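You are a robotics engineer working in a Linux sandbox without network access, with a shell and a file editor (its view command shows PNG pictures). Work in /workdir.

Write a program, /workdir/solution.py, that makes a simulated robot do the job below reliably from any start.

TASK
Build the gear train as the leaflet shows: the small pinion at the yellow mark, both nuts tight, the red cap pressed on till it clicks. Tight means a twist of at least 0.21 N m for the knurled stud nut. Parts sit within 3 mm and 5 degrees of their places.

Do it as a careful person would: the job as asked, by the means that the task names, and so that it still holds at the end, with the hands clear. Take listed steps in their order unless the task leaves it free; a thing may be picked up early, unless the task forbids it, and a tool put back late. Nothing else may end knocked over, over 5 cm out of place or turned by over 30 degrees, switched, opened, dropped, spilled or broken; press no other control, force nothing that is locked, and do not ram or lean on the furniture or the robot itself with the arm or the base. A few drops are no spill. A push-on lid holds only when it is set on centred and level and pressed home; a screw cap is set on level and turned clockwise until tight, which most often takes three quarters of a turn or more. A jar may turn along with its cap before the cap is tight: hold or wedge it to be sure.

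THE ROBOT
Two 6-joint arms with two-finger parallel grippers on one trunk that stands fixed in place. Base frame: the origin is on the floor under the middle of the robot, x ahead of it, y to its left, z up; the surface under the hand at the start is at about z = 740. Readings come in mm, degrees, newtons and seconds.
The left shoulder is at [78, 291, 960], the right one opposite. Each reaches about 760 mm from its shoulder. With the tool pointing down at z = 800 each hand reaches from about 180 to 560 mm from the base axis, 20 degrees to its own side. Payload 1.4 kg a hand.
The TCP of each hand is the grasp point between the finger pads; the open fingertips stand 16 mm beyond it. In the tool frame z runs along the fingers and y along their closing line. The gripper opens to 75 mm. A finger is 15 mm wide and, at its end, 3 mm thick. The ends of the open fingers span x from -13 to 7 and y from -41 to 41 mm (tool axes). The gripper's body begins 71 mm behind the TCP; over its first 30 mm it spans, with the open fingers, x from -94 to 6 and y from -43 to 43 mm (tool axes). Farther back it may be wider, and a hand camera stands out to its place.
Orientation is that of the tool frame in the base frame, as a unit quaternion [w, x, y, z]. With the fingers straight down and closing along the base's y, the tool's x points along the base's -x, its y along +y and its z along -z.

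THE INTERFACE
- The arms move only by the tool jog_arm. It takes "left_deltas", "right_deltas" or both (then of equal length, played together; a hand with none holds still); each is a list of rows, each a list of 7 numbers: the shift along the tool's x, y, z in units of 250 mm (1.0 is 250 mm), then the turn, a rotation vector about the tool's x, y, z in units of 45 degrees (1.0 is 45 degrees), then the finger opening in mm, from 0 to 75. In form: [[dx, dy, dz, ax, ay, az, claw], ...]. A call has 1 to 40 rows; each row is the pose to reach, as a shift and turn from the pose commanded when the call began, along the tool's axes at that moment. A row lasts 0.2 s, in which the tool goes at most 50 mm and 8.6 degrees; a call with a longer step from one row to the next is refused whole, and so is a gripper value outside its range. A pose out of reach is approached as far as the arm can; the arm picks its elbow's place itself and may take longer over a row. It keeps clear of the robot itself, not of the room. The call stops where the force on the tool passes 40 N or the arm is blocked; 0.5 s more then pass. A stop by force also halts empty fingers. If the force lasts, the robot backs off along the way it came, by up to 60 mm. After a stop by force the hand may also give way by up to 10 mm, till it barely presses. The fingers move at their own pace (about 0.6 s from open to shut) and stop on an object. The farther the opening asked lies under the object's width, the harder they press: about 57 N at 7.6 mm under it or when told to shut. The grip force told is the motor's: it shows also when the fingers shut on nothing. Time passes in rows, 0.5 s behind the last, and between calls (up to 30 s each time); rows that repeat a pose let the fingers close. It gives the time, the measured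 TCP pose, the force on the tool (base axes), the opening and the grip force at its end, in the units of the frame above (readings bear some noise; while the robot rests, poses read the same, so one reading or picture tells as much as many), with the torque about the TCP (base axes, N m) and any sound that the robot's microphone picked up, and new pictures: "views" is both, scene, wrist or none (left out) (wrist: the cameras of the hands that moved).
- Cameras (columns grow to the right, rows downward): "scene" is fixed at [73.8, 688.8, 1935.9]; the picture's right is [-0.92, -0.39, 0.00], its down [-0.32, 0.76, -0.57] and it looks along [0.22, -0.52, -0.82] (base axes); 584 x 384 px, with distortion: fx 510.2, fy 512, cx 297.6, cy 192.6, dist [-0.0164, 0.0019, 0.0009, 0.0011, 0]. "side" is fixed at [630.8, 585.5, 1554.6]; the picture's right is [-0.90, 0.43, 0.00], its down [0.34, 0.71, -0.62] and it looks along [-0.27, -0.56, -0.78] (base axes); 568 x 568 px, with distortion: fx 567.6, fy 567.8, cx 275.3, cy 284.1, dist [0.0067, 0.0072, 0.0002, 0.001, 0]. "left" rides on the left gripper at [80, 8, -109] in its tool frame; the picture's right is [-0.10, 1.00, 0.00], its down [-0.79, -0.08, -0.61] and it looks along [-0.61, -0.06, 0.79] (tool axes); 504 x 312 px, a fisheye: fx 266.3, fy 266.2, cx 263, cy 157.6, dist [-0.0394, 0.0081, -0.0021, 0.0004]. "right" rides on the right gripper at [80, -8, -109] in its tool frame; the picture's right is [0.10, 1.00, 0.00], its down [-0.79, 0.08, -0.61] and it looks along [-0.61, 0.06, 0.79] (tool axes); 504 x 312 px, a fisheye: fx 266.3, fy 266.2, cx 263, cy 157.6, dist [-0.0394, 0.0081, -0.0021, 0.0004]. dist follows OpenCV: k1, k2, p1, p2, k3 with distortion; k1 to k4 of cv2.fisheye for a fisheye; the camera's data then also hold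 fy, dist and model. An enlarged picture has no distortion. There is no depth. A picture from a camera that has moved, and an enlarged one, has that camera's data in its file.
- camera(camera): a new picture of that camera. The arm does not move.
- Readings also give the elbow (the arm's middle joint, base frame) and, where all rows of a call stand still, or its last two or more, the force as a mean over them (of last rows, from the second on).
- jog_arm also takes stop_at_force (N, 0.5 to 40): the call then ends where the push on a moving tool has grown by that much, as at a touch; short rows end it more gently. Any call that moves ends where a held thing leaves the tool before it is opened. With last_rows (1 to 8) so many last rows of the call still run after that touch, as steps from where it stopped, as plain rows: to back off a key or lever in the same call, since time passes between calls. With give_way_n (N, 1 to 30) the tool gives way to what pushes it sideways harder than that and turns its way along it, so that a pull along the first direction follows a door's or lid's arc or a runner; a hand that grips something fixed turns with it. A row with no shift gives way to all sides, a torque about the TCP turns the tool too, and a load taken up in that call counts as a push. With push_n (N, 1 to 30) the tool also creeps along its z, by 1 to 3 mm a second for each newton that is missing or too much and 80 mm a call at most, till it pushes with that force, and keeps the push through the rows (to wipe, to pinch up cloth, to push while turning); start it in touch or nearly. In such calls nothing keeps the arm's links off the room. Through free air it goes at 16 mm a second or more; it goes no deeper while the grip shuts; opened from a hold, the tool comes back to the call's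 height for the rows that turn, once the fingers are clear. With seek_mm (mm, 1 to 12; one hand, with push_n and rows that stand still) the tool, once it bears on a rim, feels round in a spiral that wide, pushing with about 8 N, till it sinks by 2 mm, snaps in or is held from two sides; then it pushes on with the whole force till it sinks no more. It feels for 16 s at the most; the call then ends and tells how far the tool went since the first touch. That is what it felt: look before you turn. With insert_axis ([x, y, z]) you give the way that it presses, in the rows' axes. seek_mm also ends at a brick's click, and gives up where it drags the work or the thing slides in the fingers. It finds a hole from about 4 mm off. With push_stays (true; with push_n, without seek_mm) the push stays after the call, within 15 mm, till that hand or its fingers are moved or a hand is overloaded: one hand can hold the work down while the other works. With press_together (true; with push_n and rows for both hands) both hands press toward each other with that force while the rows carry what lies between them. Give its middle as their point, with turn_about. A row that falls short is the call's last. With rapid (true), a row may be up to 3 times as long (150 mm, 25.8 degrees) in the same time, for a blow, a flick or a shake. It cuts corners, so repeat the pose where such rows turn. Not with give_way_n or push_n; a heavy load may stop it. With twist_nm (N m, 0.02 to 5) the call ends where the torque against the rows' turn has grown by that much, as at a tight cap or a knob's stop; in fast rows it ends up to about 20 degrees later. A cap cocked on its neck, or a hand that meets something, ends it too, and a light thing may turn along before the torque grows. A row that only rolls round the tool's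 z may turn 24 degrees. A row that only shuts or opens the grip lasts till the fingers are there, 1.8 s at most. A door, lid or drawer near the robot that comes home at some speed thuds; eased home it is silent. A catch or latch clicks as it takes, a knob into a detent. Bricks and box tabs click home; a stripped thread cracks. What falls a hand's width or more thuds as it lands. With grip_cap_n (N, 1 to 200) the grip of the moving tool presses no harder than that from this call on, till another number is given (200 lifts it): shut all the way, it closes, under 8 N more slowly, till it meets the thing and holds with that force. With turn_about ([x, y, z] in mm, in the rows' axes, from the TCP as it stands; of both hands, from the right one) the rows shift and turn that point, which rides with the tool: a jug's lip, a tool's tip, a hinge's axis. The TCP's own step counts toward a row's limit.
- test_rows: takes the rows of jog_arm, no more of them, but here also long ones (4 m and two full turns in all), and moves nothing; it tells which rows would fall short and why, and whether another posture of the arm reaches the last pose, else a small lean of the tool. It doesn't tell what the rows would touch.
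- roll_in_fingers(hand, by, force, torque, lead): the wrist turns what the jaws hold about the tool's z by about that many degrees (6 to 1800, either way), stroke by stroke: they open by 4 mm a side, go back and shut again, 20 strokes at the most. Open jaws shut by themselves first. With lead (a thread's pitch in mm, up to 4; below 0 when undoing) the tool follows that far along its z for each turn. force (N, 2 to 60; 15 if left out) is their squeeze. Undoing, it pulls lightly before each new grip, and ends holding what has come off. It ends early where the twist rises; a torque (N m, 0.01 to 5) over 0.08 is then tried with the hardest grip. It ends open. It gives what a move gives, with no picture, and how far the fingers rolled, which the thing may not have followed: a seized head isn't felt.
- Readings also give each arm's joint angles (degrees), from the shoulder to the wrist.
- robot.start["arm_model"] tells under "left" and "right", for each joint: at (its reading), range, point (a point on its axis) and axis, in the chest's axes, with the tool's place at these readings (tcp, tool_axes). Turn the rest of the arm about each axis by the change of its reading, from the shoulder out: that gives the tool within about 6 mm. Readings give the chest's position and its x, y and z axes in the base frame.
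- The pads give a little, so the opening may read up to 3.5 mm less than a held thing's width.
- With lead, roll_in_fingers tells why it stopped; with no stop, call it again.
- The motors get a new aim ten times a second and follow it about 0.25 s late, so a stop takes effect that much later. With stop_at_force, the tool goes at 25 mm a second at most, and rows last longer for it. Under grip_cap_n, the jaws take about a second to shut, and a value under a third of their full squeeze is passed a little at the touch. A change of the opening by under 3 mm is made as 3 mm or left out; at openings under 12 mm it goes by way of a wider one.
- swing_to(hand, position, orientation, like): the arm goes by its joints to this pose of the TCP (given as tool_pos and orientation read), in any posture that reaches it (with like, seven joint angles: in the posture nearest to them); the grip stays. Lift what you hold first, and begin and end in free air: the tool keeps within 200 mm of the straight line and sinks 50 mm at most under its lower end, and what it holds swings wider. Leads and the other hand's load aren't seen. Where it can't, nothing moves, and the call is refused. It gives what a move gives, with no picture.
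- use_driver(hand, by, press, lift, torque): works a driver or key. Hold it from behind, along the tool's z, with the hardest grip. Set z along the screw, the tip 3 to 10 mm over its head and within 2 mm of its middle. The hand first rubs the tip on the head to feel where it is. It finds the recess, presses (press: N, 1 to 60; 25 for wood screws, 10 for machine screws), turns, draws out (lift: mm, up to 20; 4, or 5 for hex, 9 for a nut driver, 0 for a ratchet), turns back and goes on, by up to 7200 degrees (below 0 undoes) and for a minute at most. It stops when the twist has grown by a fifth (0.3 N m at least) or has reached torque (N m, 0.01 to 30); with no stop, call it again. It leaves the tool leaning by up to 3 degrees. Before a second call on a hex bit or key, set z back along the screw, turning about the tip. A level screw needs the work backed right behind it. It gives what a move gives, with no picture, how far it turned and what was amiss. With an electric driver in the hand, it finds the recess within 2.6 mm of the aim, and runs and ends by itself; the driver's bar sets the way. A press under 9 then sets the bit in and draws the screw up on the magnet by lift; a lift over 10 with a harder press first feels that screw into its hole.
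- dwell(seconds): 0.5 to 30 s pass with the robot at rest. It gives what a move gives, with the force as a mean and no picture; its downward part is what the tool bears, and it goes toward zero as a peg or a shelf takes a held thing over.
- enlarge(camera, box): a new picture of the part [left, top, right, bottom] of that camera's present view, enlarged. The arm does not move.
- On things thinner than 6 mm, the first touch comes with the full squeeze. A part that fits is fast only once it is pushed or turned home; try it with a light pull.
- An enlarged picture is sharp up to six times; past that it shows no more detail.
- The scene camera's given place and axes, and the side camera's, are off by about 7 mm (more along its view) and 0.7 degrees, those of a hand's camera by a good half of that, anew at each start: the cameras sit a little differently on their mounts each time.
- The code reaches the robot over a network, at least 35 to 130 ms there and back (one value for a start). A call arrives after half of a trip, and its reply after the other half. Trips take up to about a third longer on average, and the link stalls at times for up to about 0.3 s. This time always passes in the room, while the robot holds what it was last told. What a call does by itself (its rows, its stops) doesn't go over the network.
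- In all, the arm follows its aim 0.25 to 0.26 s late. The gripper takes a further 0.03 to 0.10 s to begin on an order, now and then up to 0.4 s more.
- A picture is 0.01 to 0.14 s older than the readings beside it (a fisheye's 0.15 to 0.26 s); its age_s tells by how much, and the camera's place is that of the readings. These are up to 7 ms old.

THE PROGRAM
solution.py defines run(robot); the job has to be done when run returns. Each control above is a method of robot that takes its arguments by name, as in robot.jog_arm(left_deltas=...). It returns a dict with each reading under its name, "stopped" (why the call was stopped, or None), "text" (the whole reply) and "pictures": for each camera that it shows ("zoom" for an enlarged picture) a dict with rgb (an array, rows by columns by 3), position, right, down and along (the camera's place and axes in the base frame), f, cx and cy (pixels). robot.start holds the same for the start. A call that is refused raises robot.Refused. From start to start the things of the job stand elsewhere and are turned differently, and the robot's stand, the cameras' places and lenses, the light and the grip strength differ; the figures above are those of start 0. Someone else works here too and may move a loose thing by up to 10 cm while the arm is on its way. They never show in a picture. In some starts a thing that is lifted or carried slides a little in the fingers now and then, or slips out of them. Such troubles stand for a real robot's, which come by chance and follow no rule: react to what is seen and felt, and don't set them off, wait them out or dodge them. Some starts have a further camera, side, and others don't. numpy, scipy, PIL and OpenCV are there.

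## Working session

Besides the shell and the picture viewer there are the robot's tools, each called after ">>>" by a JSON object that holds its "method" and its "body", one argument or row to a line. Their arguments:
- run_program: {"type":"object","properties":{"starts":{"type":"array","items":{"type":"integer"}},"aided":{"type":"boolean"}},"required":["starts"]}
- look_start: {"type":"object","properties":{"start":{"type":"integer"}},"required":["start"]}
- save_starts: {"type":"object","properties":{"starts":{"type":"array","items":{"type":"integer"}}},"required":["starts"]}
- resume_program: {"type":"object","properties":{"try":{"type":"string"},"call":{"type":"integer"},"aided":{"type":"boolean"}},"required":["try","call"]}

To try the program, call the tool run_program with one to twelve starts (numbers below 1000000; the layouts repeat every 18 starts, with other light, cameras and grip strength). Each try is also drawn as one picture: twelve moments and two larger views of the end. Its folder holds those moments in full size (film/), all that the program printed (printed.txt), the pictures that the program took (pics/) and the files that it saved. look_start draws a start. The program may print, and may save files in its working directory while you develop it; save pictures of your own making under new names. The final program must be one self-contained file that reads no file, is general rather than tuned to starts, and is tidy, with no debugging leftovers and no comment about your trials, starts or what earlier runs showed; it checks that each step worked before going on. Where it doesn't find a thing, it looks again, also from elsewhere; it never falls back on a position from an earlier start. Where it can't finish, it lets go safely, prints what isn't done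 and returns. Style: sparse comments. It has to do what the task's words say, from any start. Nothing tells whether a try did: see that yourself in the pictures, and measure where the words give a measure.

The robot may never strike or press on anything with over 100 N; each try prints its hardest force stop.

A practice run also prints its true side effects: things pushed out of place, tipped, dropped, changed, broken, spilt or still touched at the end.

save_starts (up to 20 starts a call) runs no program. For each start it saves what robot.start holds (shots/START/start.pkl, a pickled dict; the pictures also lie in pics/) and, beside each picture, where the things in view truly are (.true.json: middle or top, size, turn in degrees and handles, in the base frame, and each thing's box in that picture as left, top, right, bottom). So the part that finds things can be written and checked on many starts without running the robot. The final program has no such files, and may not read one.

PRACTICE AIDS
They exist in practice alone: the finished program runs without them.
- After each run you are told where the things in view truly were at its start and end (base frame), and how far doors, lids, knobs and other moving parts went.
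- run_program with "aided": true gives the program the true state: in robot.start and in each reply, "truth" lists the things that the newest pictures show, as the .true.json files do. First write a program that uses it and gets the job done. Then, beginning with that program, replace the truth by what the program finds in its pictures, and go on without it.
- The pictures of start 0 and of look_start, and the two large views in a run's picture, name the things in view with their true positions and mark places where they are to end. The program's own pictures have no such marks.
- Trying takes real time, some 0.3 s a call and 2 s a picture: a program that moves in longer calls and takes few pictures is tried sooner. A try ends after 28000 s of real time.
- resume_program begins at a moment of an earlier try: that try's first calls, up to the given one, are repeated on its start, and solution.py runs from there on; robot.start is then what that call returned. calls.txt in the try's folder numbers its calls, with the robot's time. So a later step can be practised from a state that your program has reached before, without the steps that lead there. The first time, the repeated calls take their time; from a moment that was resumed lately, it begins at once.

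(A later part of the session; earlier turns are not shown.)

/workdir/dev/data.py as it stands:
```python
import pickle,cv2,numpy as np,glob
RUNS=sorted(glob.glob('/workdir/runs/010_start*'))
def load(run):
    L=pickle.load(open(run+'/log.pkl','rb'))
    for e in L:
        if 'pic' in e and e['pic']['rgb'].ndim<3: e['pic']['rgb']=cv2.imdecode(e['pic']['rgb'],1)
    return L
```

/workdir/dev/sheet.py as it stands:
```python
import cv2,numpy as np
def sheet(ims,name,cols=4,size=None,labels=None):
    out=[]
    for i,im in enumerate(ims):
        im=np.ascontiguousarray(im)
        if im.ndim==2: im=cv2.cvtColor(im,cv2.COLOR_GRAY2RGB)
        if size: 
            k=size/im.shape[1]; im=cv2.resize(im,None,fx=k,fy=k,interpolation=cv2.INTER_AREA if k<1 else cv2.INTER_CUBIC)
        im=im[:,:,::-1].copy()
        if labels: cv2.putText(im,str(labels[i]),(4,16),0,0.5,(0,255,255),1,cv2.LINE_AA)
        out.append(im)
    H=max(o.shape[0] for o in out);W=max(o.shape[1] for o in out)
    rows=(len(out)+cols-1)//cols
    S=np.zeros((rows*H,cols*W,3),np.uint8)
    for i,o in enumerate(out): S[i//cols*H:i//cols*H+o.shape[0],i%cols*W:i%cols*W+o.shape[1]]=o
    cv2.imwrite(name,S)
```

```bash
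cd /workdir; cat src/j_hands.py src/k_job.py; cat dev/x3.py dev/x4.py dev/hooks.py build.py
```

```text
# ---------------------------------------------------------------- handling parts

SQUEEZE = 45


class Handler(Planner):
    """in_hand is the arm, the part and its pose in the tool frame for as long as a part is being carried."""
    in_hand = None

    def see_loose(self, arm, part):
        """Measures where a part lies that is under the hand."""
        shape = part.shape
        view = arm.view(apply(part.pose, UP * shape.height / 2), shape.radius + 28)
        hiders = [arm.fingers] + self.around(part)
        score, fit = fit_standing(view, part.name, part.pose, hiders, 16)
        log_fit(part.name, fit.pose, score=score, support=fit.support, what="loose")  # DEV
        say("loose", part.name, score, fit.support, (fit.pose - part.pose)[:3, 3], fit.pose[2, 3] - TABLE, tint(view, part.shape, fit.pose)[:3])  # DEV
        if score < 0.12 or fit.support < 0.45 or not looks_like(view, part.name, fit.pose):
            part.lost = True
            raise Setback(f"the {part.name} is not where it was seen")
        return upright(fit.pose)

    def pick(self, part, plan):
        """Takes a loose part; gives its pose in the hand."""
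        arm, before = plan.arm, part.pose
        self.use(arm)
        askew = abs(plan.pick[:3, 1] @ before[:3, 0]) if part.name == "tie bar" else 0
        arm.claw = part.kind.gap(22 + 35 * askew)
        tips = apply(plan.pick, PAD_TIP)
        rise = max(30, 10 - headroom(tips[None], self.blocks(), 70), TABLE + 53 - tips[2])
        arm.settle(backed(plan.pick, rise))
        part.pose = self.see_loose(arm, part)
        spin = wrap(heading((inv(before) @ part.pose)[:, 0]), {"tie bar": 360, "pinion": 22.5, "double gear": 22.5}.get(part.name, 1e-6) * DEG)
        if norm(part.place - before[:3, 3]) > 12 or abs(spin) > 15 * DEG:
            raise Setback(f"the {part.name} lies otherwise than planned for")
        T = spun(part.pose, spin - heading((inv(before) @ part.pose)[:, 0])) @ inv(before) @ plan.pick
        for allowed in (1.2, 1.6, 2.0):
            miss = twist(inv(backed(T, rise)) @ arm.pose)
            if norm(miss[3:]) + 25 * norm(miss[:3]) > allowed + 0.3:
                arm.settle(backed(T, rise))
        arm.step([backed(T, rise * s) for s in (0.9, 0.72, 0.5, 0.3, 0.15, 0.05, 0, 0, 0)])
        say("at grasp", twist(inv(T) @ arm.pose)[3:], arm.force)  # DEV
        part.lost = True
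        arm.grip(0, SQUEEZE if part.name != "cap" else 25)
        say("gripped", arm.opening, arm.reply[arm.name + "_grasp_force"], twist(inv(T) @ arm.pose)[3:])  # DEV
        if not -5 < arm.opening - part.kind.width < 5 + 40 * askew:
            raise Setback(f"the {part.name} was missed")
        held = inv(arm.pose) @ part.pose
        held[1, 3] = (inv(T) @ part.pose)[1, 3]
        self.in_hand, arm.load = (arm, part, held), part.kind.weight
        return held

    def check_hold(self, arm, part):
        if arm.opening < part.kind.width - 6:
            raise Setback(f"the {part.name} slipped out of the hand")

    def carry(self, arm, part, held, goal):
        """Takes the held part to just over a tool pose, no higher than is needed to clear things on the way."""
        points = np.vstack([apply(held, part.shape.skin), hand_points(arm.side, arm.opening)])
        blocks, change = self.blocks(part), arm.calibration.joints(goal) - arm.q
        if np.isnan(change).any():
            raise Setback("a pose is out of reach")
        poses = [arm.calibration.true_pose(arm.q + s * change) for s in np.linspace(0, 1, 40)]
        places = np.array([T[:3, 3] for T in poses])
        z = places[:, 2] + [24 - headroom(apply(T, points), blocks, 14) for T in poses]
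        z[[0, -1]] = np.maximum(z, places[:, 2])[[0, -1]]
        way = np.r_[0, np.cumsum(norm(np.diff(places[:, :2], axis=0)))]
        z = (z - np.abs(way[:, None] - way)).max(1)
        z = np.minimum(np.maximum.accumulate(z), np.maximum.accumulate(z[::-1])[::-1])
        path = [arm.aim(V) for T, h in zip(poses, z) for V in [raised(T, h - T[2, 3])] if arm.reaches(V)]
        if len(path) < 2:
            raise Setback("there is no way to carry the " + part.name)
        arm.follow(arm.route(path[:1]) + arm.pace(path))
        self.check_hold(arm, part)

    def let_go(self, arm, part, rise=45):
        """Relaxes, opens the fingers and draws back."""
        here, self.in_hand, arm.load = arm.pose, None, 0.0
        arm.step([blend(arm.calibration.true_pose(inverse(arm.side, arm.command)), here, s) for s in (0.3, 0.6, 0.85, 1, 1)])
        arm.grip(min(arm.opening + 13, 75))
        arm.go([V for V in (backed(here, h) for h in range(rise, -1, -5)) if arm.reaches(V, -DEG)][0], speed=0.5)

    def set_down(self, arm, part, held, place):
        self.carry(arm, part, held, place)
        arm.settle(raised(place, 20))
        arm.step([raised(place, h) for h in (17, 13, 9, 5, 2, -1, -4, -4)])
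        part.pose = arm.pose @ held
        self.let_go(arm, part, 55)

    def see_held(self, arm, part, held):
        """Measures anew how the part lies in the hand; gives that pose and the picture."""
        shape, guess, tool = part.shape, arm.pose @ held, arm.pose
        view = arm.view(apply(guess, UP * (shape.height / 2 - 4)), max(shape.radius, shape.height / 2) + 14)
        hiders, spins = [arm.fingers], wrap(turns(shape), shape.pitch or 1)
        for reach, shifts, tips in ((8, (-2, 0, 2), (0,)), (14, (-8, -4, 0, 4, 8), range(-24, 25, 6))):
            poses = [spun(tool @ frame(UP * d, rot(1, t * DEG)) @ held, a) for a in spins for d in shifts for t in tips]
            score, T, shift = sweep(view, shape, poses, reach, hiders)
            T = slide(view, T, shift, view.camera[:3, 2], UP * shape.height * 0.6)
            axes = Rotation.from_matrix(np.c_[np.cross(tool[:3, 1], T[:3, 2]), tool[:3, 1], T[:3, 2]]).as_matrix()
            sigma = [0.7, 2.5, 8 if shape.pitch else 1.5 if shape.period else 0.01, 4, 2, 4]
            fit = Fit([view], shape, T, sigma, [2, 1.2, 0.8, 0.5, 0.4], hiders, frame(apply(T, UP * shape.height / 2), axes))
            new = inv(tool) @ fit.pose
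            log_fit(part.name, fit.pose, score=score, support=fit.support, what="held")  # DEV
            say("held", part.name, score, fit.support, (new - held)[:3, 3], turn_of(new @ inv(held)) / DEG, arm.opening)  # DEV
            if score > 0.14 and fit.support > 0.75:
                break
        if score < 0.1 or fit.support < 0.5:
            raise Setback(f"the {part.name} does not lie in the hand as it should")
        self.in_hand = arm, part, new
        return new, view

    def see_plate(self, arm, guess, hiders=(), close=()):
        """The plate's pose as this hand sees it from here."""
        view = arm.view(apply(guess, UP * 10), 135)
        fit = fit_plate([view, *close], guess, self.fitted, [arm.fingers, *hiders], arm.pose, 8)
        log_fit("plate", fit.pose, back=1 + len(close), support=fit.support)  # DEV
        say("plate", fit.support, fit.count, (fit.pose - guess)[:3, 3], turn_of(fit.pose @ inv(guess)) / DEG)  # DEV
        if fit.support < 0.45 or fit.count < 60:
            self.plate_lost = True
            raise Setback("the plate is not where it was seen")
        return fit.pose

    def line_up(self, arm, part, held, seat, hover):
        """Brings the held part to hover over its seat; gives the plate as this hand sees it, the seat and the hold."""
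        plate = self.plate
        for attempt in range(6):
            target = plate @ raised(seat, hover) @ inv(held)
            arm.settle(target)
            self.check_hold(arm, part)
            before, (held, close) = held, self.see_held(arm, part, held)
            if part.name != "tie bar":
                seat = spun(seat, heading((inv(before) @ held)[:, 0]))
            plate = self.see_plate(arm, plate, [(part.shape, arm.pose @ held)], [close])
            off = inv(plate @ seat) @ arm.pose @ held
            say("off", off[:3, 3] - UP * hover, off[:2, 2] / DEG, heading(off[:, 0]) / DEG, "miss", twist(inv(target) @ arm.pose)[3:], arm.lag / DEG)  # DEV
            error = norm(off[:2, 3]) + (52 * abs(heading(off[:, 0])) if part.name == "tie bar" else 0)
            if error < 0.6 + 0.2 * attempt and lean(off) < 1.5 * DEG:
                break
        return plate, seat, held

    def height(self, arm, seat, held):
        off = inv(seat) @ arm.pose @ held
        say("   at", off[:3, 3], off[:2, 2] / DEG, arm.force)  # DEV
        return off[2, 3]

    def wriggle(self, arm, seat, held, height):
        """Rubs a part that is held up to and fro across its stud, under a light push, and turns it a little."""
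        t = np.linspace(0, 1, 39)
        side = 3.5 * np.sin(6 * np.pi * t) * np.interp(t, [0, 0.3, 1], [0.4, 1, 1])
        pushes = np.c_[side * np.cos(np.pi * t), side * np.sin(np.pi * t), -2.5 + 0 * t]
        arm.step([spun(raised(seat, height), a) @ inv(held) for a in 5 * DEG * np.sin(4 * np.pi * t)], pushes)

    def slide_on(self, arm, seat, held, ledges, end):
        """Lowers the held part past the heights at which it may catch, down to end; tells whether it got there."""
        last = self.height(arm, seat, held)
        for aim, limit in [(h - 9, h - 4) for h in ledges if h - 4 > end + 2] + [(end - 6, end + 1.9)]:
            heights = np.linspace(last, aim, 2 + int(abs(last - aim) / 4))[1:]
            arm.step([raised(seat, h) @ inv(held) for h in [*heights, aim]])
            last, now = aim, self.height(arm, seat, held)
            if now > limit:
                say("WRIGGLE", aim)  # DEV
                self.wriggle(arm, seat, held, now)
                arm.step([raised(seat, aim) @ inv(held)] * 2)
                if self.height(arm, seat, held) > limit:
                    return False
        return True

    def see_seated(self, arm, part, plate, seat):
        """How far a part that was let go on its stud lies off its seat, as seen from just above."""
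        view = arm.view(apply(plate @ seat, UP * part.shape.height / 2), part.shape.radius + 22)
        plate = self.see_plate(arm, plate, [(part.shape, plate @ seat)], [view])
        score, fit = fit_standing(view, part.name, plate @ seat, [arm.fingers, (Plate(self.fitted), plate)], 5)
        off = inv(plate @ seat) @ fit.pose
        log_fit(part.name, fit.pose, back=2, score=score, support=fit.support, what="seated")  # DEV
        say("SEATED", part.name, score, fit.support, off[:3, 3], off[:2, 2] / DEG, heading(off[:, 0]) / DEG)  # DEV
        return off


# ---------------------------------------------------------------- the job

THREAD, PITCH = 9.0, 1.5


class GiveUp(Exception):
    pass


class Job(Handler):
    def screw_down(self, arm, part, seat, held):
        pass

    def press_home(self, arm, part, seat, held):
        pass

    def mount(self, part, plan, seat):
        """Takes a part, slides it onto its stud, fastens it where that is asked for, and lets go."""
        arm, held = plan.arm, self.pick(part, plan)
        stud, z = round(seat[1, 3] / 52), seat[2, 3]
        top = (Plate.studs[1] if part.name == "tie bar" else Plate.studs[stud]) - z
        ledges = {"bush": [top], "tie bar": [top], "double gear": [42 - z, 16 - z], "nut": [], "cap": []}.get(part.name, [42 - z])
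        end = {"nut": THREAD, "cap": 5}.get(part.name, 0)
        if part.name != "tie bar":
            seat = frame(seat[:3, 3], upright(inv(self.plate) @ plan.place @ held)[:3, :3])
        self.carry(arm, part, held, self.plate @ raised(seat, top + 5) @ inv(held))
        for attempt in range(5):
            plate, seat, held = self.line_up(arm, part, held, seat, top + 5)
            if self.slide_on(arm, plate @ seat, held, ledges, end):
                break
            arm.go(plate @ raised(seat, top + 12) @ inv(held), speed=0.4)
            seat = spun(seat, 0.37 * part.shape.pitch)
        else:
            raise Setback(f"the {part.name} would not go onto its stud")
        self.in_hand, part.pose = None, plate @ seat
        checkpoint(self, part=part, arm=arm, plate=plate, seat=seat, held=held)  # DEV
        if part.name == "nut":
            self.screw_down(arm, part, plate @ seat, held)
        if part.name == "cap":
            self.press_home(arm, part, plate @ seat, held)
        self.let_go(arm, part)
        off = self.see_seated(arm, part, plate, seat)
        self.loose.remove(part)
        part.pose, part.lost = seat, False
        self.fitted.append(part)

    def recover(self):
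        """After a setback: puts down what is still held, opens both hands and lifts them clear."""
        if self.in_hand:
            arm, part, held = self.in_hand
            if arm.opening > part.kind.width - 6 and "left the tool" not in str(arm.reply["stopped"]):
                part.pose = arm.pose @ held
                hold = Plan(0, arm, arm.pose)
                plan = cheapest(p for spot in self.free_spots(part)[:12] for p in self.setting_down(part, hold, spot, [0]))
                if plan.cost < np.inf:
                    self.set_down(arm, part, held, plan.place)
            else:
                part.pose = frame([*arm.pose[:2, 3], TABLE])
        self.in_hand = None
        for arm in self.arms:
            arm.load = 0.0
            if arm.claw < 10:
                arm.grip(min(max(arm.opening + 13, 40), 75))
            if arm.overhead(arm.pose):
                arm.go(*arm.overhead(arm.pose), speed=0.6)

    def do_step(self, name, stud, z):
        seat = frame([0, 52 * stud, z], rot(2, -90 * DEG))
        for attempt in range(14):
            try:
                if attempt:
                    self.recover()
                for part in [p for p in self.loose if p.lost and p.name == name]:
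                    self.find_again(part)
                parts = [p for p in self.loose if p.name == name]
                if not parts:
                    raise GiveUp(f"no {name} was found")
                plan, part = min(((self.plan(p, seat), p) for p in parts), key=lambda o: o[0].cost)
                if plan.cost < np.inf:
                    say("PLAN", name, plan.cost, plan.arm.name, np.degrees(plan.arm.calibration.joints(plan.pick)), np.degrees(plan.arm.calibration.joints(plan.place)))  # DEV
                    return self.mount(part, plan, seat)
                plan = self.staging(part, seat)
                if plan.cost == np.inf:
                    raise GiveUp(f"the {name} is out of reach")
                say("STAGE", name, plan.arm.name, plan.place[:3, 3])  # DEV
                self.set_down(plan.arm, part, self.pick(part, plan), plan.place)
            except Setback as setback:
                say("SETBACK", setback)  # DEV
                print(f"{name}: {str(setback)[:70]}")
        raise GiveUp(f"the {name} could not be fitted")
def quick(robot):
    b = Job(robot); truth = robot.start['truth']
    LOG.append(dict(kind='start', truth=truth))
    b.find_cameras(); b.find_plate(); b.calibrate_arms()
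    C = [t['centre'] for t in truth if 'quad' in t['name']][0]; G = frame([*b.plate[:2, 3], 0], b.plate[:3, :3]) @ inv(frame([*C[:2], 0]))
    b.loose = [Part(NAME[t['name']], G @ frame([*t['centre'][:2], TABLE], rot(2, t['yaw'] * DEG))) for t in truth if t['name'] in NAME]
    return b

def screw_down(self, arm, part, seat, held):
    def tool(h, a): return spun(raised(seat, h), a) @ inv(held)
    def state(tag):
        off = inv(seat) @ arm.pose @ held
        say('   nut', tag, off[:3, 3], 'spin %.1f' % (heading(off[:, 0]) / DEG), 'tq', arm.torque, 'f', arm.force, 'j7lag %.2f' % ((inverse(arm.side, arm.command) - arm.q)[5] / DEG), arm.opening, arm.reply[arm.name + '_grasp_force'])
    turned, start = 0, 0
    for k in range(40):
        h = max(THREAD - PITCH * turned / (2 * np.pi), 0)
        A = list(np.linspace(start, -STROKE, 2 + int((start + STROKE) / (6.5 * DEG)))[1:]) + [-STROKE] * 2
        arm.step([tool(h, a) for a in A], [-3 * UP] * len(A), grip_cap_n=20); turned += start + STROKE; start = STROKE
        state('stroke %d h %.1f' % (k, h)); tq = arm.torque
        A = [-STROKE] * 3 + list(np.linspace(-STROKE, STROKE, 13)[1:]) + [STROKE] * 4
        arm.step([tool(h, a) for a in A], claws=[0, 40, 40] + [40] * 13 + [0] * 3)
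        state('regrip')
        if tq > 0.17: break
    checkpoint(self, part=part, arm=arm, seat=seat, held=held)
    for a in np.linspace(STROKE, 0, 9)[1:]:
        arm.step([tool(0, a)] * 3); state('slow')
    print('nut strokes', k)
Job.screw_down = screw_down

def press_home(self, arm, part, seat, held):
    h = self.height(arm, seat, held); last = 2
    for f in (4, 6, 9, 12, 16, 20, 25, 30, 35):
        arm.step([raised(seat, h) @ inv(held)] * 4, [-x * UP for x in (last * .6 + f * .4, last * .2 + f * .8, f, f)]); last = f
        say('cap', f, arm.opening); self.height(arm, seat, held)
        if 'click' in arm.reply['text']: print('click at', f); break
    arm.step([raised(seat, 0) @ inv(held)] * 6, [-x * UP for x in np.linspace(last, 0, 6)]); self.height(arm, seat, held)
Job.press_home = press_home

def run(robot):
    b = quick(robot)
    try:
        for step in STEPS: b.do_step(*step)
    except GiveUp as e: print('GIVE UP', e)
    for a in b.arms: b.park(a)
def run(robot):
    b, m = restore(robot, STATE); arm, seat, held = m['arm'], m['seat'], m['held']
    def tool(h, a): return spun(raised(seat, h), a) @ inv(held)
    def state(tag):
        off = inv(seat) @ arm.pose @ held
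        print(tag, off[:3, 3], 'spin %.1f' % (heading(off[:, 0]) / DEG), 'tq', arm.torque, 'f', arm.force, 'j7lag %.2f' % ((inverse(arm.side, arm.command) - arm.q)[5] / DEG), arm.opening, arm.reply[arm.name + '_grasp_force'], [l for l in arm.reply['text'].split('\n') if 'heard' in l])
    arm.grip(40); arm.lag = arm.lag - APPROACH * FRICTION
    for k in range(3):
        arm.step([tool(1, a) for a in np.r_[np.linspace(STROKE, 0, 7), np.linspace(0, STROKE, 7), STROKE, STROKE]]); state('open')
        arm.lag = arm.lag + 0.7 * (arm.calibration.joints(tool(1, STROKE)) - arm.q)
    arm.grip(0, 200); state('shut')
    def nuts(): print([(t['centre'], t['yaw']) for t in robot.camera(camera='scene')['truth'] if 'nut' in t['name'] or 'quad' in t['name']])
    nuts()
    for k, a in enumerate(np.arange(37, -10, -3) * DEG):
        arm.step([tool(1, a)] * 3); state('slow %.0f' % (a / DEG))
        if k % 2: nuts()
    arm.grip(40); nuts()
import pickle
np.set_printoptions(precision=2, suppress=True, linewidth=200)
LOG, TXT = [], []
def say(*a):
    t = LAST.get('time', 0)
    TXT.append('%5.0f c%d p%d ' % (t, LAST.get('calls', 0), LAST.get('pics', 0)) + ' '.join('%.2f' % x if isinstance(x, (float, np.floating)) else str(x) for x in a))
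    open('trace.txt', 'a').write(TXT[-1] + '\n')
LAST = {}
def log_move(arm, options):
    r = arm.reply; LAST['time'] = r['time']; LAST['calls'] = LAST.get('calls', 0) + 1
    extra = [l for l in r['text'].split('\n') if l.strip() and not l.startswith(('time', 'left_', 'right_', 'chest', 'left joints', 'right joints', 'truth'))]
    LOG.append(dict(kind='move', arm=arm.name, time=r['time'], q=arm.q, command=arm.command, claw=arm.claw, opening=arm.opening, force=arm.force, torque=r[arm.name + '_torque'], grasp=r[arm.name + '_grasp_force'], extra=extra, options=options, stopped=r['stopped']))
    if r['stopped'] or extra: say('  reply', arm.name, r['stopped'], [e[:250] for e in extra])
def log_picture(arm, reply):
    p = dict(reply['pictures']['zoom']); p['rgb'] = cv2.imencode('.png', p['rgb'])[1]; LAST['pics'] = LAST.get('pics', 0) + 1; LAST['calls'] = LAST.get('calls', 0) + 1
    LAST['truth'] = reply.get('truth')
    LOG.append(dict(kind='zoom', n=LAST['pics'], arm=arm.name, time=LAST.get('time'), pic=p, q=arm.q, tool=arm.pose, mount=arm.mount, opening=arm.opening, truth=reply.get('truth'), fits=[]))
def log_fit(name, T, hiders=(), back=1, **more):
    Z = [e for e in LOG if e['kind'] == 'zoom']
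    for e in Z[-back:]: e['fits'].append((name, T, more))
def log_save(): pickle.dump(LOG, open('log.pkl', 'wb'))
NAME = {'bronze gear bush': 'bush', 'small pinion': 'pinion', 'short spacer': 'short spacer', 'long spacer': 'long spacer', 'double gear': 'double gear', 'brass gear': 'brass gear', 'orange tie bar': 'tie bar', 'knurled stud nut': 'nut', 'red dust cap': 'cap'}
def log_survey(bench, found):
    LOG.append(dict(kind='survey', found=[(p.name, p.pose, p.score) for p in found], kept=[(p.name, p.pose, p.score) for p in bench.loose], plate=bench.plate))
    say('survey', len(bench.loose), ' '.join('%s %.0f,%.0f %.2f;' % (p.name, *p.place[:2], p.score) for p in bench.loose))
def checkpoint(job, **more):
    P = lambda p: dict(name=p.name, pose=p.pose, lost=p.lost)
    st = dict(plate=job.plate, loose=[P(p) for p in job.loose], fitted=[P(p) for p in job.fitted], last=dict(LAST, truth=None),
              arms=[dict({k: v for k, v in a.__dict__.items() if k not in ('robot', 'calibration', 'reply')}, x=a.calibration.x, sightings=a.calibration.sightings) for a in job.arms])
    for a in st['arms']: a['lens'] = dict(a['lens'], rgb=a['lens']['rgb'].shape)
    st['more'] = {k: ('part', job.loose.index(v)) if isinstance(v, Part) else ('arm', job.arms.index(v)) if isinstance(v, Arm) else v for k, v in more.items()}
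    pickle.dump(st, open('state_%d.pkl' % LAST['calls'], 'wb')); say('checkpoint', LAST['calls'])
def restore(robot, blob):
    import base64
    st = pickle.loads(base64.b64decode(blob)); job = Job.__new__(Job); job.plate_lost = False; LAST.update(st['last'])
    def P(d): p = Part(d['name'], d['pose']); p.lost = d['lost']; return p
    job.plate, job.loose, job.fitted, job.arms = st['plate'], [P(d) for d in st['loose']], [P(d) for d in st['fitted']], []
    for d in st['arms']:
        a = Arm.__new__(Arm); a.__dict__.update(d); a.robot = robot; a.calibration = Calibration(a.side); a.calibration.x, a.calibration.sightings = d['x'], d['sightings']
        a.lens['rgb'] = np.zeros(a.lens['rgb']); a.reply = robot.start; job.arms.append(a)
    return job, {k: (job.loose if v[0] == 'part' else job.arms)[v[1]] if isinstance(v, tuple) else v for k, v in st['more'].items()}
import glob,sys
final='final' in sys.argv
src=''.join(open(f).read() for f in sorted(glob.glob('/workdir/src/*.py')))
if final:
    src=''.join(l for l in src.splitlines(True) if not l.rstrip().endswith('# DEV'))
else:
    src+='\n\n'+open('/workdir/dev/hooks.py').read()
    for a in sys.argv[1:]: src+='\n\n'+(open(a).read() if a.endswith('.py') else 'STATE = %r'%__import__('base64').b64encode(open(a,'rb').read()))
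    src+='''

_run = run
def run(robot):
    try: _run(robot)
    except Exception:
        import traceback; say(traceback.format_exc()); print('CRASH', traceback.format_exc()[-300:])
    finally: log_save()
'''
open('/workdir/solution.py','w').write(src);compile(src,'solution.py','exec');print(len(src.splitlines()),'lines')
```

```bash
cd /workdir; ls runs | tail -20; grep -h SEATED runs/017*/trace.txt | cut -c1-150; grep -h -E "SETBACK|WRIGGLE|reply" runs/017*/trace.txt | cut -c1-260 | head -60
```

```text
013_start30
014_start19
014_start23
014_start25
014_start30
015_start19
015_start23
015_start31
015_start32
015_start33
015_start35
016_start19
016_start22
016_start31
016_start35
017_start19
017_start22
017_start31
017_start35
018_start31
   96 c46 p19 SEATED bush 0.29 0.95 [-0.42 -0.04  0.19] [-0.07  0.12] 0.00
  148 c73 p30 SEATED bush 0.29 0.95 [-0.28  0.34  0.29] [-0.1   0.12] -0.00
  188 c93 p37 SEATED bush 0.29 0.95 [ 0.03 -0.31  0.16] [ 0.15 -0.22] 0.00
  224 c113 p44 SEATED pinion 0.27 0.97 [ 0.08 -0.34 -0.02] [-0.07 -0.12] -0.27
  275 c138 p53 SEATED short spacer 0.25 0.94 [-0.13 -0.08 -0.22] [0.07 0.05] -0.00
  311 c161 p62 SEATED double gear 0.23 0.92 [-0.26 -0.45 -0.08] [ 0.13 -0.15] -0.35
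  350 c182 p69 SEATED long spacer 0.28 0.94 [ 0.16 -0.44  0.  ] [-0.04 -0.09] -0.00
  392 c205 p78 SEATED brass gear 0.24 0.88 [-3.5   1.51  2.27] [-0.05 -0.47] -0.08
  422 c221 p83 SEATED tie bar 0.24 0.89 [-0.98 -0.06 -0.57] [-0.   -0.31] -0.02
  794 c321 p94 SEATED nut 0.23 0.93 [-0.41  0.12  0.33] [-0.06  0.03] 0.00
 1224 c432 p103 SEATED nut 0.23 0.87 [-0.26 -0.5   0.49] [-0.05 -0.1 ] -0.00
 1282 c468 p114 SEATED cap 0.24 0.87 [-0.63 -0.09  0.69] [0.38 0.16] -0.00
   98 c43 p17 SEATED bush 0.29 0.95 [0.12 0.11 0.08] [0.11 0.19] -0.00
  136 c67 p28 SEATED bush 0.29 0.95 [ 0.   -0.14  0.17] [-0.01 -0.18] 0.00
  185 c94 p39 SEATED bush 0.28 0.94 [ 0.43 -0.18  0.49] [ 0.18 -0.32] 0.00
  230 c118 p48 SEATED pinion 0.21 0.92 [-0.53 -0.34 -0.21] [-0.01  0.  ] -0.14
  267 c137 p55 SEATED short spacer 0.28 0.88 [ 0.16 -0.49 -0.13] [ 0.12 -0.11] 0.00
  322 c164 p64 SEATED double gear 0.25 0.91 [-0.17  0.49 -0.28] [ 0.11 -0.14] -0.21
  361 c184 p71 SEATED long spacer 0.28 0.91 [-0.35  0.3   0.14] [-0.1  -0.04] 0.00
  415 c212 p82 SEATED brass gear 0.25 0.92 [-0.39  0.21  0.01] [0.11 0.02] 0.81
  451 c231 p89 SEATED tie bar 0.25 0.88 [-0.83 -0.03 -0.82] [0.04 0.08] -0.23
   95 c43 p17 SEATED bush 0.29 0.90 [0.25 0.14 0.12] [0.13 0.15] -0.00
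  128 c62 p24 SEATED bush 0.29 0.90 [ 0.27 -0.44  0.18] [ 0.13 -0.13] -0.00
  161 c81 p31 SEATED bush 0.28 0.92 [ 0.17 -0.24  0.07] [ 0.13 -0.09] -0.00
  193 c100 p38 SEATED pinion 0.25 0.94 [ 0.34 -0.21 -0.06] [-0.11 -0.05] -0.20
  232 c125 p49 SEATED short spacer 0.27 0.87 [ 0.13 -0.16 -0.16] [0.28 0.06] -0.00
  280 c150 p58 SEATED double gear 0.24 0.96 [-0.57 -0.11  0.05] [ 0.08 -0.05] -0.61
  339 c178 p65 SEATED long spacer 0.29 0.93 [-0.3   0.27  0.01] [-0.11 -0.11] -0.00
  415 c212 p74 SEATED brass gear 0.23 0.87 [-0.91 -0.42  1.36] [0.16 0.08] 4.16
  467 c242 p87 SEATED tie bar 0.26 0.90 [-0.32  0.15 -0.25] [0.37 0.1 ] -0.14
  814 c338 p98 SEATED nut 0.24 0.83 [ 0.19 -0.94  0.7 ] [0.04 0.  ] 0.00
 1118 c420 p105 SEATED nut 0.23 0.89 [-0.57  0.14  0.45] [-0.05  0.05] -0.00
 1174 c458 p118 SEATED cap 0.25 0.76 [-0.05 -0.11 -0.03] [ 0.16 -0.2 ] 0.00
   94 c43 p17 SEATED bush 0.29 0.93 [ 0.28  0.53 -0.09] [0.12 0.05] 0.00
  133 c68 p28 SEATED bush 0.29 0.94 [ 0.37 -0.16  0.15] [ 0.23 -0.03] -0.00
  172 c90 p37 SEATED bush 0.28 0.95 [0.63 0.77 0.31] [ 0.22 -0.03] 0.00
  215 c116 p48 SEATED pinion 0.22 0.93 [-0.32  0.02  0.25] [-0.02 -0.  ] -0.26
  272 c142 p57 SEATED short spacer 0.28 0.90 [ 0.36 -0.6   0.89] [ 0.13 -0.11] 0.00
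  321 c165 p64 SEATED double gear 0.23 0.94 [-0.21 -0.04  0.06] [ 0.12 -0.  ] -0.86
  377 c194 p75 SEATED long spacer 0.28 0.93 [-0.19  0.04 -0.17] [0.03 0.12] 0.00
  445 c233 p92 SEATED brass gear 0.25 0.91 [-0.73  0.21  0.15] [-0.23  0.11] 0.07
  479 c250 p97 SEATED tie bar 0.24 0.85 [-0.8  -0.14 -0.65] [0.08 0.13] -0.23
  103 c48 p20 SETBACK the bush is not where it was seen
  258 c130 p51 WRIGGLE 29.00
  822 c337 p101 WRIGGLE 3.00
 1269 c457 p112   reply right None ['heard: snap']
  305 c155 p62 WRIGGLE 29.00
  399 c204 p80 WRIGGLE 16.00
  764 c305 p92   reply left stopped in row 3 (left hand): the held thing left the tool; the commanded pose is now the measured one ['stopped in row 3 (left hand): the held thing left the tool; the commanded pose is now the measured one']
  764 c305 p92 SETBACK stopped in row 3 (left hand): the held thing left the tool; the commanded pose is now the measured one
  883 c358 p114 WRIGGLE 3.00
  902 c368 p118 WRIGGLE 3.00
  921 c378 p122 WRIGGLE 3.00
  943 c391 p128 WRIGGLE 3.00
  962 c401 p132 WRIGGLE 3.00
  973 c404 p132 SETBACK the nut would not go onto its stud
 1012 c425 p138 WRIGGLE 3.00
 1031 c435 p142 WRIGGLE 3.00
 1054 c448 p148 WRIGGLE 3.00
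 1083 c467 p158 WRIGGLE 3.00
 1105 c480 p164 WRIGGLE 3.00
 1116 c483 p164 SETBACK the nut would not go onto its stud
 1157 c505 p170 WRIGGLE 3.00
 1183 c521 p178 WRIGGLE 3.00
 1198 c528 p180 WRIGGLE 3.00
 1214 c535 p182 WRIGGLE 3.00
 1233 c545 p186 WRIGGLE 3.00
 1244 c548 p186 SETBACK the nut would not go onto its stud
 1280 c566 p190 WRIGGLE 3.00
 1296 c573 p192 WRIGGLE 3.00
 1315 c583 p196 WRIGGLE 3.00
 1331 c590 p198 WRIGGLE 3.00
 1350 c600 p202 WRIGGLE 3.00
 1361 c603 p202 SETBACK the nut would not go onto its stud
 1400 c622 p206 WRIGGLE 3.00
 1426 c638 p214 WRIGGLE 3.00
 1445 c648 p218 WRIGGLE 3.00
 1464 c658 p222 WRIGGLE 3.00
 1479 c665 p224 WRIGGLE 3.00
 1490 c668 p224 SETBACK the nut would not go onto its stud
 1526 c686 p228 WRIGGLE 3.00
 1545 c696 p232 WRIGGLE 3.00
 1564 c706 p236 WRIGGLE 3.00
 1593 c725 p246 WRIGGLE 3.00
 1608 c732 p248 WRIGGLE 3.00
 1620 c735 p248 SETBACK the nut would not go onto its stud
 1655 c753 p252 WRIGGLE 3.00
 1681 c769 p260 WRIGGLE 3.00
 1696 c776 p262 WRIGGLE 3.00
 1712 c783 p264 WRIGGLE 3.00
 1735 c796 p270 WRIGGLE 3.00
 1745 c799 p270 SETBACK the nut would not go onto its stud
 1784 c820 p276 WRIGGLE 3.00
 1803 c830 p280 WRIGGLE 3.00
 1826 c843 p286 WRIGGLE 3.00
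 1845 c853 p290 WRIGGLE 3.00
 1864 c863 p294 WRIGGLE 3.00
 1875 c866 p294 SETBACK the nut would not go onto its stud
 1923 c894 p304 WRIGGLE 3.00
 1949 c910 p312 WRIGGLE 3.00
 1965 c917 p314 WRIGGLE 3.00
 1984 c927 p318 WRIGGLE 3.00
```

```bash
cd /workdir; cat dev/lib.py dev/show.py; ls dev; ls runs/017_start31; cat runs/017_start31/printed.txt | tail -30; python - <<'E'
import json
t=json.load(open('shots/0/pics/'+[f for f in __import__('os').listdir('shots/0/pics') if f.endswith('scene.true.json')][0]))
print(json.dumps(t)[:4000])
E
```

```text
import sys;sys.path.insert(0,'/workdir/dev')
import glob,time,pickle
for _f in sorted(glob.glob('/workdir/src/*.py')): exec(compile(open(_f).read(),_f,'exec'))
from data import load,RUNS
from sheet import sheet
np.set_printoptions(precision=2,suppress=True,linewidth=170)
def camT(pic):
    M=np.c_[pic['right'],pic['down'],pic['along']];U,_,V=np.linalg.svd(M);return frame(pic['position'],U@V)
def nominal_mount(side):
    M=np.c_[[-0.1*side,1,0],[-0.79,-0.08*side,-0.61],[-0.61,-0.06*side,0.79]];U,_,V=np.linalg.svd(M);return frame([80,8*side,-109],U@V)
def draw(view,items,k=1.,gamma=.7,reach=None,im=None):
    if im is None: im=cv2.resize((255*(view.rgb/255.)**gamma).astype(np.uint8),None,fx=k,fy=k,interpolation=cv2.INTER_CUBIC)
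    for shape,T,hiders in items:
        E=seen_edges(view,shape,T,hiders)
        if not len(E): continue
        u,n=in_picture(view,E,T);m,_,good=find_edges(view,E,T,reach or .5);r=np.abs(((u-m)*n).sum(1));sc=view.pixels_per_mm(apply(T,E[:,:3]))
        for p,g,e,s in zip((u+.5)*k-.5,good,r,sc):
            cv2.circle(im,tuple(int(v*16) for v in p),16,(255,0,0) if not g else (0,255,255) if e<max(.9,.25*s) else (255,0,255),-1,cv2.LINE_AA,4)
    return im
NAME={'bronze gear bush':'bush','small pinion':'pinion','short spacer':'short spacer','long spacer':'long spacer','double gear':'double gear','brass gear':'brass gear','orange tie bar':'tie bar','knurled stud nut':'nut','red dust cap':'cap'}
def runs(n): return sorted(glob.glob('/workdir/runs/%03d_start*'%n))
def raw(run): return pickle.load(open(run+'/log.pkl','rb'))
def view_of(e):
    p=dict(e['pic'])
    if p['rgb'].ndim<3: p['rgb']=cv2.imdecode(p['rgb'],1)
    return View(p,e['tool']@e['mount'])
def say(*a): pass
def log_fit(*a,**k): pass
class FakeArm:
    def __init__(s,e,views): s.pose=e['tool'];s.opening=e['opening'];s.views=list(views);s.fingers=(Fingers(s.opening),s.pose)
    def view(s,*a): return view_of(s.views.pop(0))
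from lib import *
run=sys.argv[1];L=raw(run if '/' in run else '/workdir/runs/'+run);Z={e['n']:e for e in L if e['kind']=='zoom'}
ims=[];ns=[int(a) for a in sys.argv[2:] if a.isdigit()]
for n in ns:
    e=Z[n];v=view_of(e);items=[(Plate() if f[0]=='plate' else SHAPES[f[0]],f[1]) for f in e['fits']]
    ims.append(draw(v,[] if 'raw' in sys.argv else [(s,T,[(Fingers(e['opening']),e['tool'])]+[i for i in items if i[0] is not s]) for s,T in items],1.25 if len(ns)<7 else .9))
sheet(ims,'/workdir/pics/a.png',3 if len(ns)<7 else 4,labels=ns)
ba.py
ba0.py
base.py
cal.pkl
cal0.py
cal1.py
data.py
det0.pkl
det1.pkl
ex2.py
ex3.py
ex4.py
ex5.py
ex6.py
ex7.py
fing.pkl
fit0.py
hooks.py
kin.py
lib.py
mount.pkl
obs.pkl
parts.pkl
plates2.pkl
sheet.py
show.py
sweeps.pkl
t1.py
t10.py
t11.py
t12.py
t13.py
t14.py
t15.py
t16.py
t17.py
t2.py
t20.py
t21.py
t22.py
t23.py
t24.py
t3.py
t30.py
t31.py
t32.py
t33.py
t34.py
t4.py
t5.py
t6.py
t7.py
t8.py
t9.py
x1.py
x2.py
x3.py
x4.py
calls.txt
film
film.png
log.pkl
pics
printed.txt
solution.py
state_120.pkl
state_145.pkl
state_173.pkl
state_207.pkl
state_237.pkl
state_263.pkl
state_325.pkl
state_351.pkl
state_38.pkl
state_407.pkl
state_443.pkl
state_57.pkl
state_76.pkl
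state_95.pkl
trace.txt
long spacer: stopped in row 12 (left hand): the held thing left the tool; the comma
brass gear: stopped in row 10 (right hand): the held thing left the tool; the comm
nut strokes 30
nut strokes 27
{"time_s": 0.0, "things": [{"name": "bronze gear bush", "centre": [651.0, 208.0, 761.0], "size": [26.0, 26.0, 42.0], "yaw": -5.0, "tilt": 0, "foot_top_z": [740.0, 782.0], "box": [163, 234, 174, 248]}, {"name": "bronze gear bush", "centre": [290.0, 99.0, 761.0], "size": [26.0, 26.0, 42.0], "yaw": 170.0, "tilt": 0, "foot_top_z": [740.0, 782.0], "box": [305, 246, 315, 261]}, {"name": "bronze gear bush", "centre": [586.0, -30.0, 761.0], "size": [26.0, 26.0, 42.0], "yaw": -147.0, "tilt": 0, "foot_top_z": [740.0, 782.0], "box": [227, 174, 236, 188]}, {"name": "small pinion", "centre": [442.0, 255.0, 746.0], "size": [36.0, 36.0, 12.0], "yaw": 151.0, "tilt": 0, "foot_top_z": [740.0, 752.0], "box": [224, 279, 238, 293]}, {"name": "short spacer", "centre": [475.0, 367.0, 746.0], "size": [25.0, 25.0, 13.0], "yaw": 38.0, "tilt": 0, "foot_top_z": [740.0, 753.0], "box": [193, 315, 203, 326]}, {"name": "long spacer", "centre": [269.0, 290.0, 752.0], "size": [25.0, 25.0, 25.0], "yaw": -169.0, "tilt": 0, "foot_top_z": [740.0, 765.0], "box": [283, 316, 294, 330]}, {"name": "double gear", "centre": [280.0, -184.0, 758.0], "size": [76.0, 76.0, 37.0], "yaw": -4.0, "tilt": 0, "foot_top_z": [740.0, 777.0], "box": [341, 164, 363, 179]}, {"name": "brass gear", "centre": [434.0, -398.0, 752.0], "size": [76.0, 76.0, 24.0], "yaw": -122.0, "tilt": 0, "foot_top_z": [740.0, 764.0], "box": [314, 101, 338, 120]}, {"name": "orange tie bar", "centre": [317.0, -391.0, 745.0], "size": [136.0, 28.0, 10.0], "yaw": 94.0, "tilt": 0, "foot_top_z": [740.0, 750.0], "box": [351, 105, 370, 139]}, {"name":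 "knurled stud nut", "centre": [444.0, 195.0, 749.0], "size": [28.0, 28.0, 18.0], "yaw": -113.0, "tilt": 0, "foot_top_z": [740.0, 758.0], "box": [235, 259, 246, 271]}, {"name": "knurled stud nut", "centre": [398.0, 139.0, 749.0], "size": [28.0, 28.0, 18.0], "yaw": 160.0, "tilt": 0, "foot_top_z": [740.0, 758.0], "box": [260, 247, 271, 258]}, {"name": "red dust cap", "centre": [503.0, -255.0, 748.0], "size": [19.0, 19.0, 16.0], "yaw": -89.0, "tilt": 0, "foot_top_z": [740.0, 756.0]}, {"name": "green gear quadrant", "centre": [405.0, -50.0, 784.0], "size": [230.0, 104.0, 88.0], "yaw": -90.0, "tilt": 0, "foot_top_z": [740.0, 828.0], "box": [258, 195, 313, 233]}]}
```

```bash
cd /workdir; grep -n -B6 -A3 "c305 p92   reply" runs/017_start22/trace.txt | cut -c1-220; grep -h -E "left the tool" runs/01[3-7]*/trace.txt | grep SETBACK | cut -c1-80; grep -h "cap " runs/017_start31/trace.txt | tail -8 | cut -c1-200
```

```text
252-  754 c299 p92 checkpoint 299
253-  756 c300 p92    nut slow [ 0.07 18.45 -8.7 ] spin 35.2 tq 0.14 f [-2.8 -0.6 -0.1] j7lag 1.23 26.30 17.20
254-  757 c301 p92    nut slow [ 1.62 17.58 -8.56] spin 30.8 tq 0.17 f [-0.5 -1.5  2. ] j7lag 1.70 26.30 17.30
255-  759 c302 p92    nut slow [ 3.85 18.81 -8.6 ] spin 24.6 tq 0.04 f [-1.6 -0.7  2. ] j7lag 0.52 25.50 15.90
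256-  760 c303 p92    nut slow [ 5.84 19.3  -8.26] spin 19.6 tq 0.01 f [ 0.5 -2.6  2.3] j7lag 0.40 24.60 17.00
257-  762 c304 p92    nut slow [ 7.23 20.06 -8.55] spin 15.3 tq 0.10 f [-2.1  0.4  1.7] j7lag 1.00 24.40 16.90
258:  764 c305 p92   reply left stopped in row 3 (left hand): the held thing left the tool; the commanded pose is now the measured one ['stopped in row 3 (left hand): the held thing left the tool; the commanded pose is n
259-  764 c305 p92 SETBACK stopped in row 3 (left hand): the held thing left the tool; the commanded pose is now the measured one
260-  847 c340 p107 survey 3 nut 589,15 0.26; cap 558,-174 0.25; nut 763,-464 0.12;
261-  847 c340 p107 PLAN nut 6.15 left [-26.87  69.95  46.51  32.61   4.45   3.53] [-40.03  28.34 104.86  15.91   3.78   2.15]
  269 c139 p54 SETBACK stopped in row 6 (right hand): the held thing left the to
  410 c215 p85 SETBACK stopped in row 7 (right hand): the held thing left the to
  346 c190 p76 SETBACK stopped in row 6 (right hand): the held thing left the to
  201 c105 p44 SETBACK stopped in row 16 (left hand): the held thing left the to
  267 c133 p50 SETBACK stopped in row 14 (right hand): the held thing left the t
  192 c97 p38 SETBACK stopped in row 5 (left hand): the held thing left the tool
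  327 c173 p69 SETBACK stopped in row 11 (left hand): the held thing left the to
   81 c33 p13 SETBACK stopped in row 8 (left hand): the held thing left the tool
  154 c75 p29 SETBACK stopped in row 6 (right hand): the held thing left the too
  764 c305 p92 SETBACK stopped in row 3 (left hand): the held thing left the too
  301 c157 p59 SETBACK stopped in row 12 (left hand): the held thing left the to
  357 c184 p66 SETBACK stopped in row 10 (right hand): the held thing left the t
  826 c333 p102 SETBACK stopped in row 3 (left hand): the held thing left the to
 1159 c446 p116 cap 9 18.00
 1161 c447 p116 cap 12 18.00
 1162 c448 p116 cap 16 18.00
 1163 c449 p116 cap 20 18.00
 1165 c450 p116 cap 25 18.00
 1166 c451 p116 cap 30 18.00
 1167 c452 p116 cap 35 18.00
 1174 c458 p118 SEATED cap 0.25 0.76 [-0.05 -0.11 -0.03] [ 0.16 -0.2 ] 0.00
```

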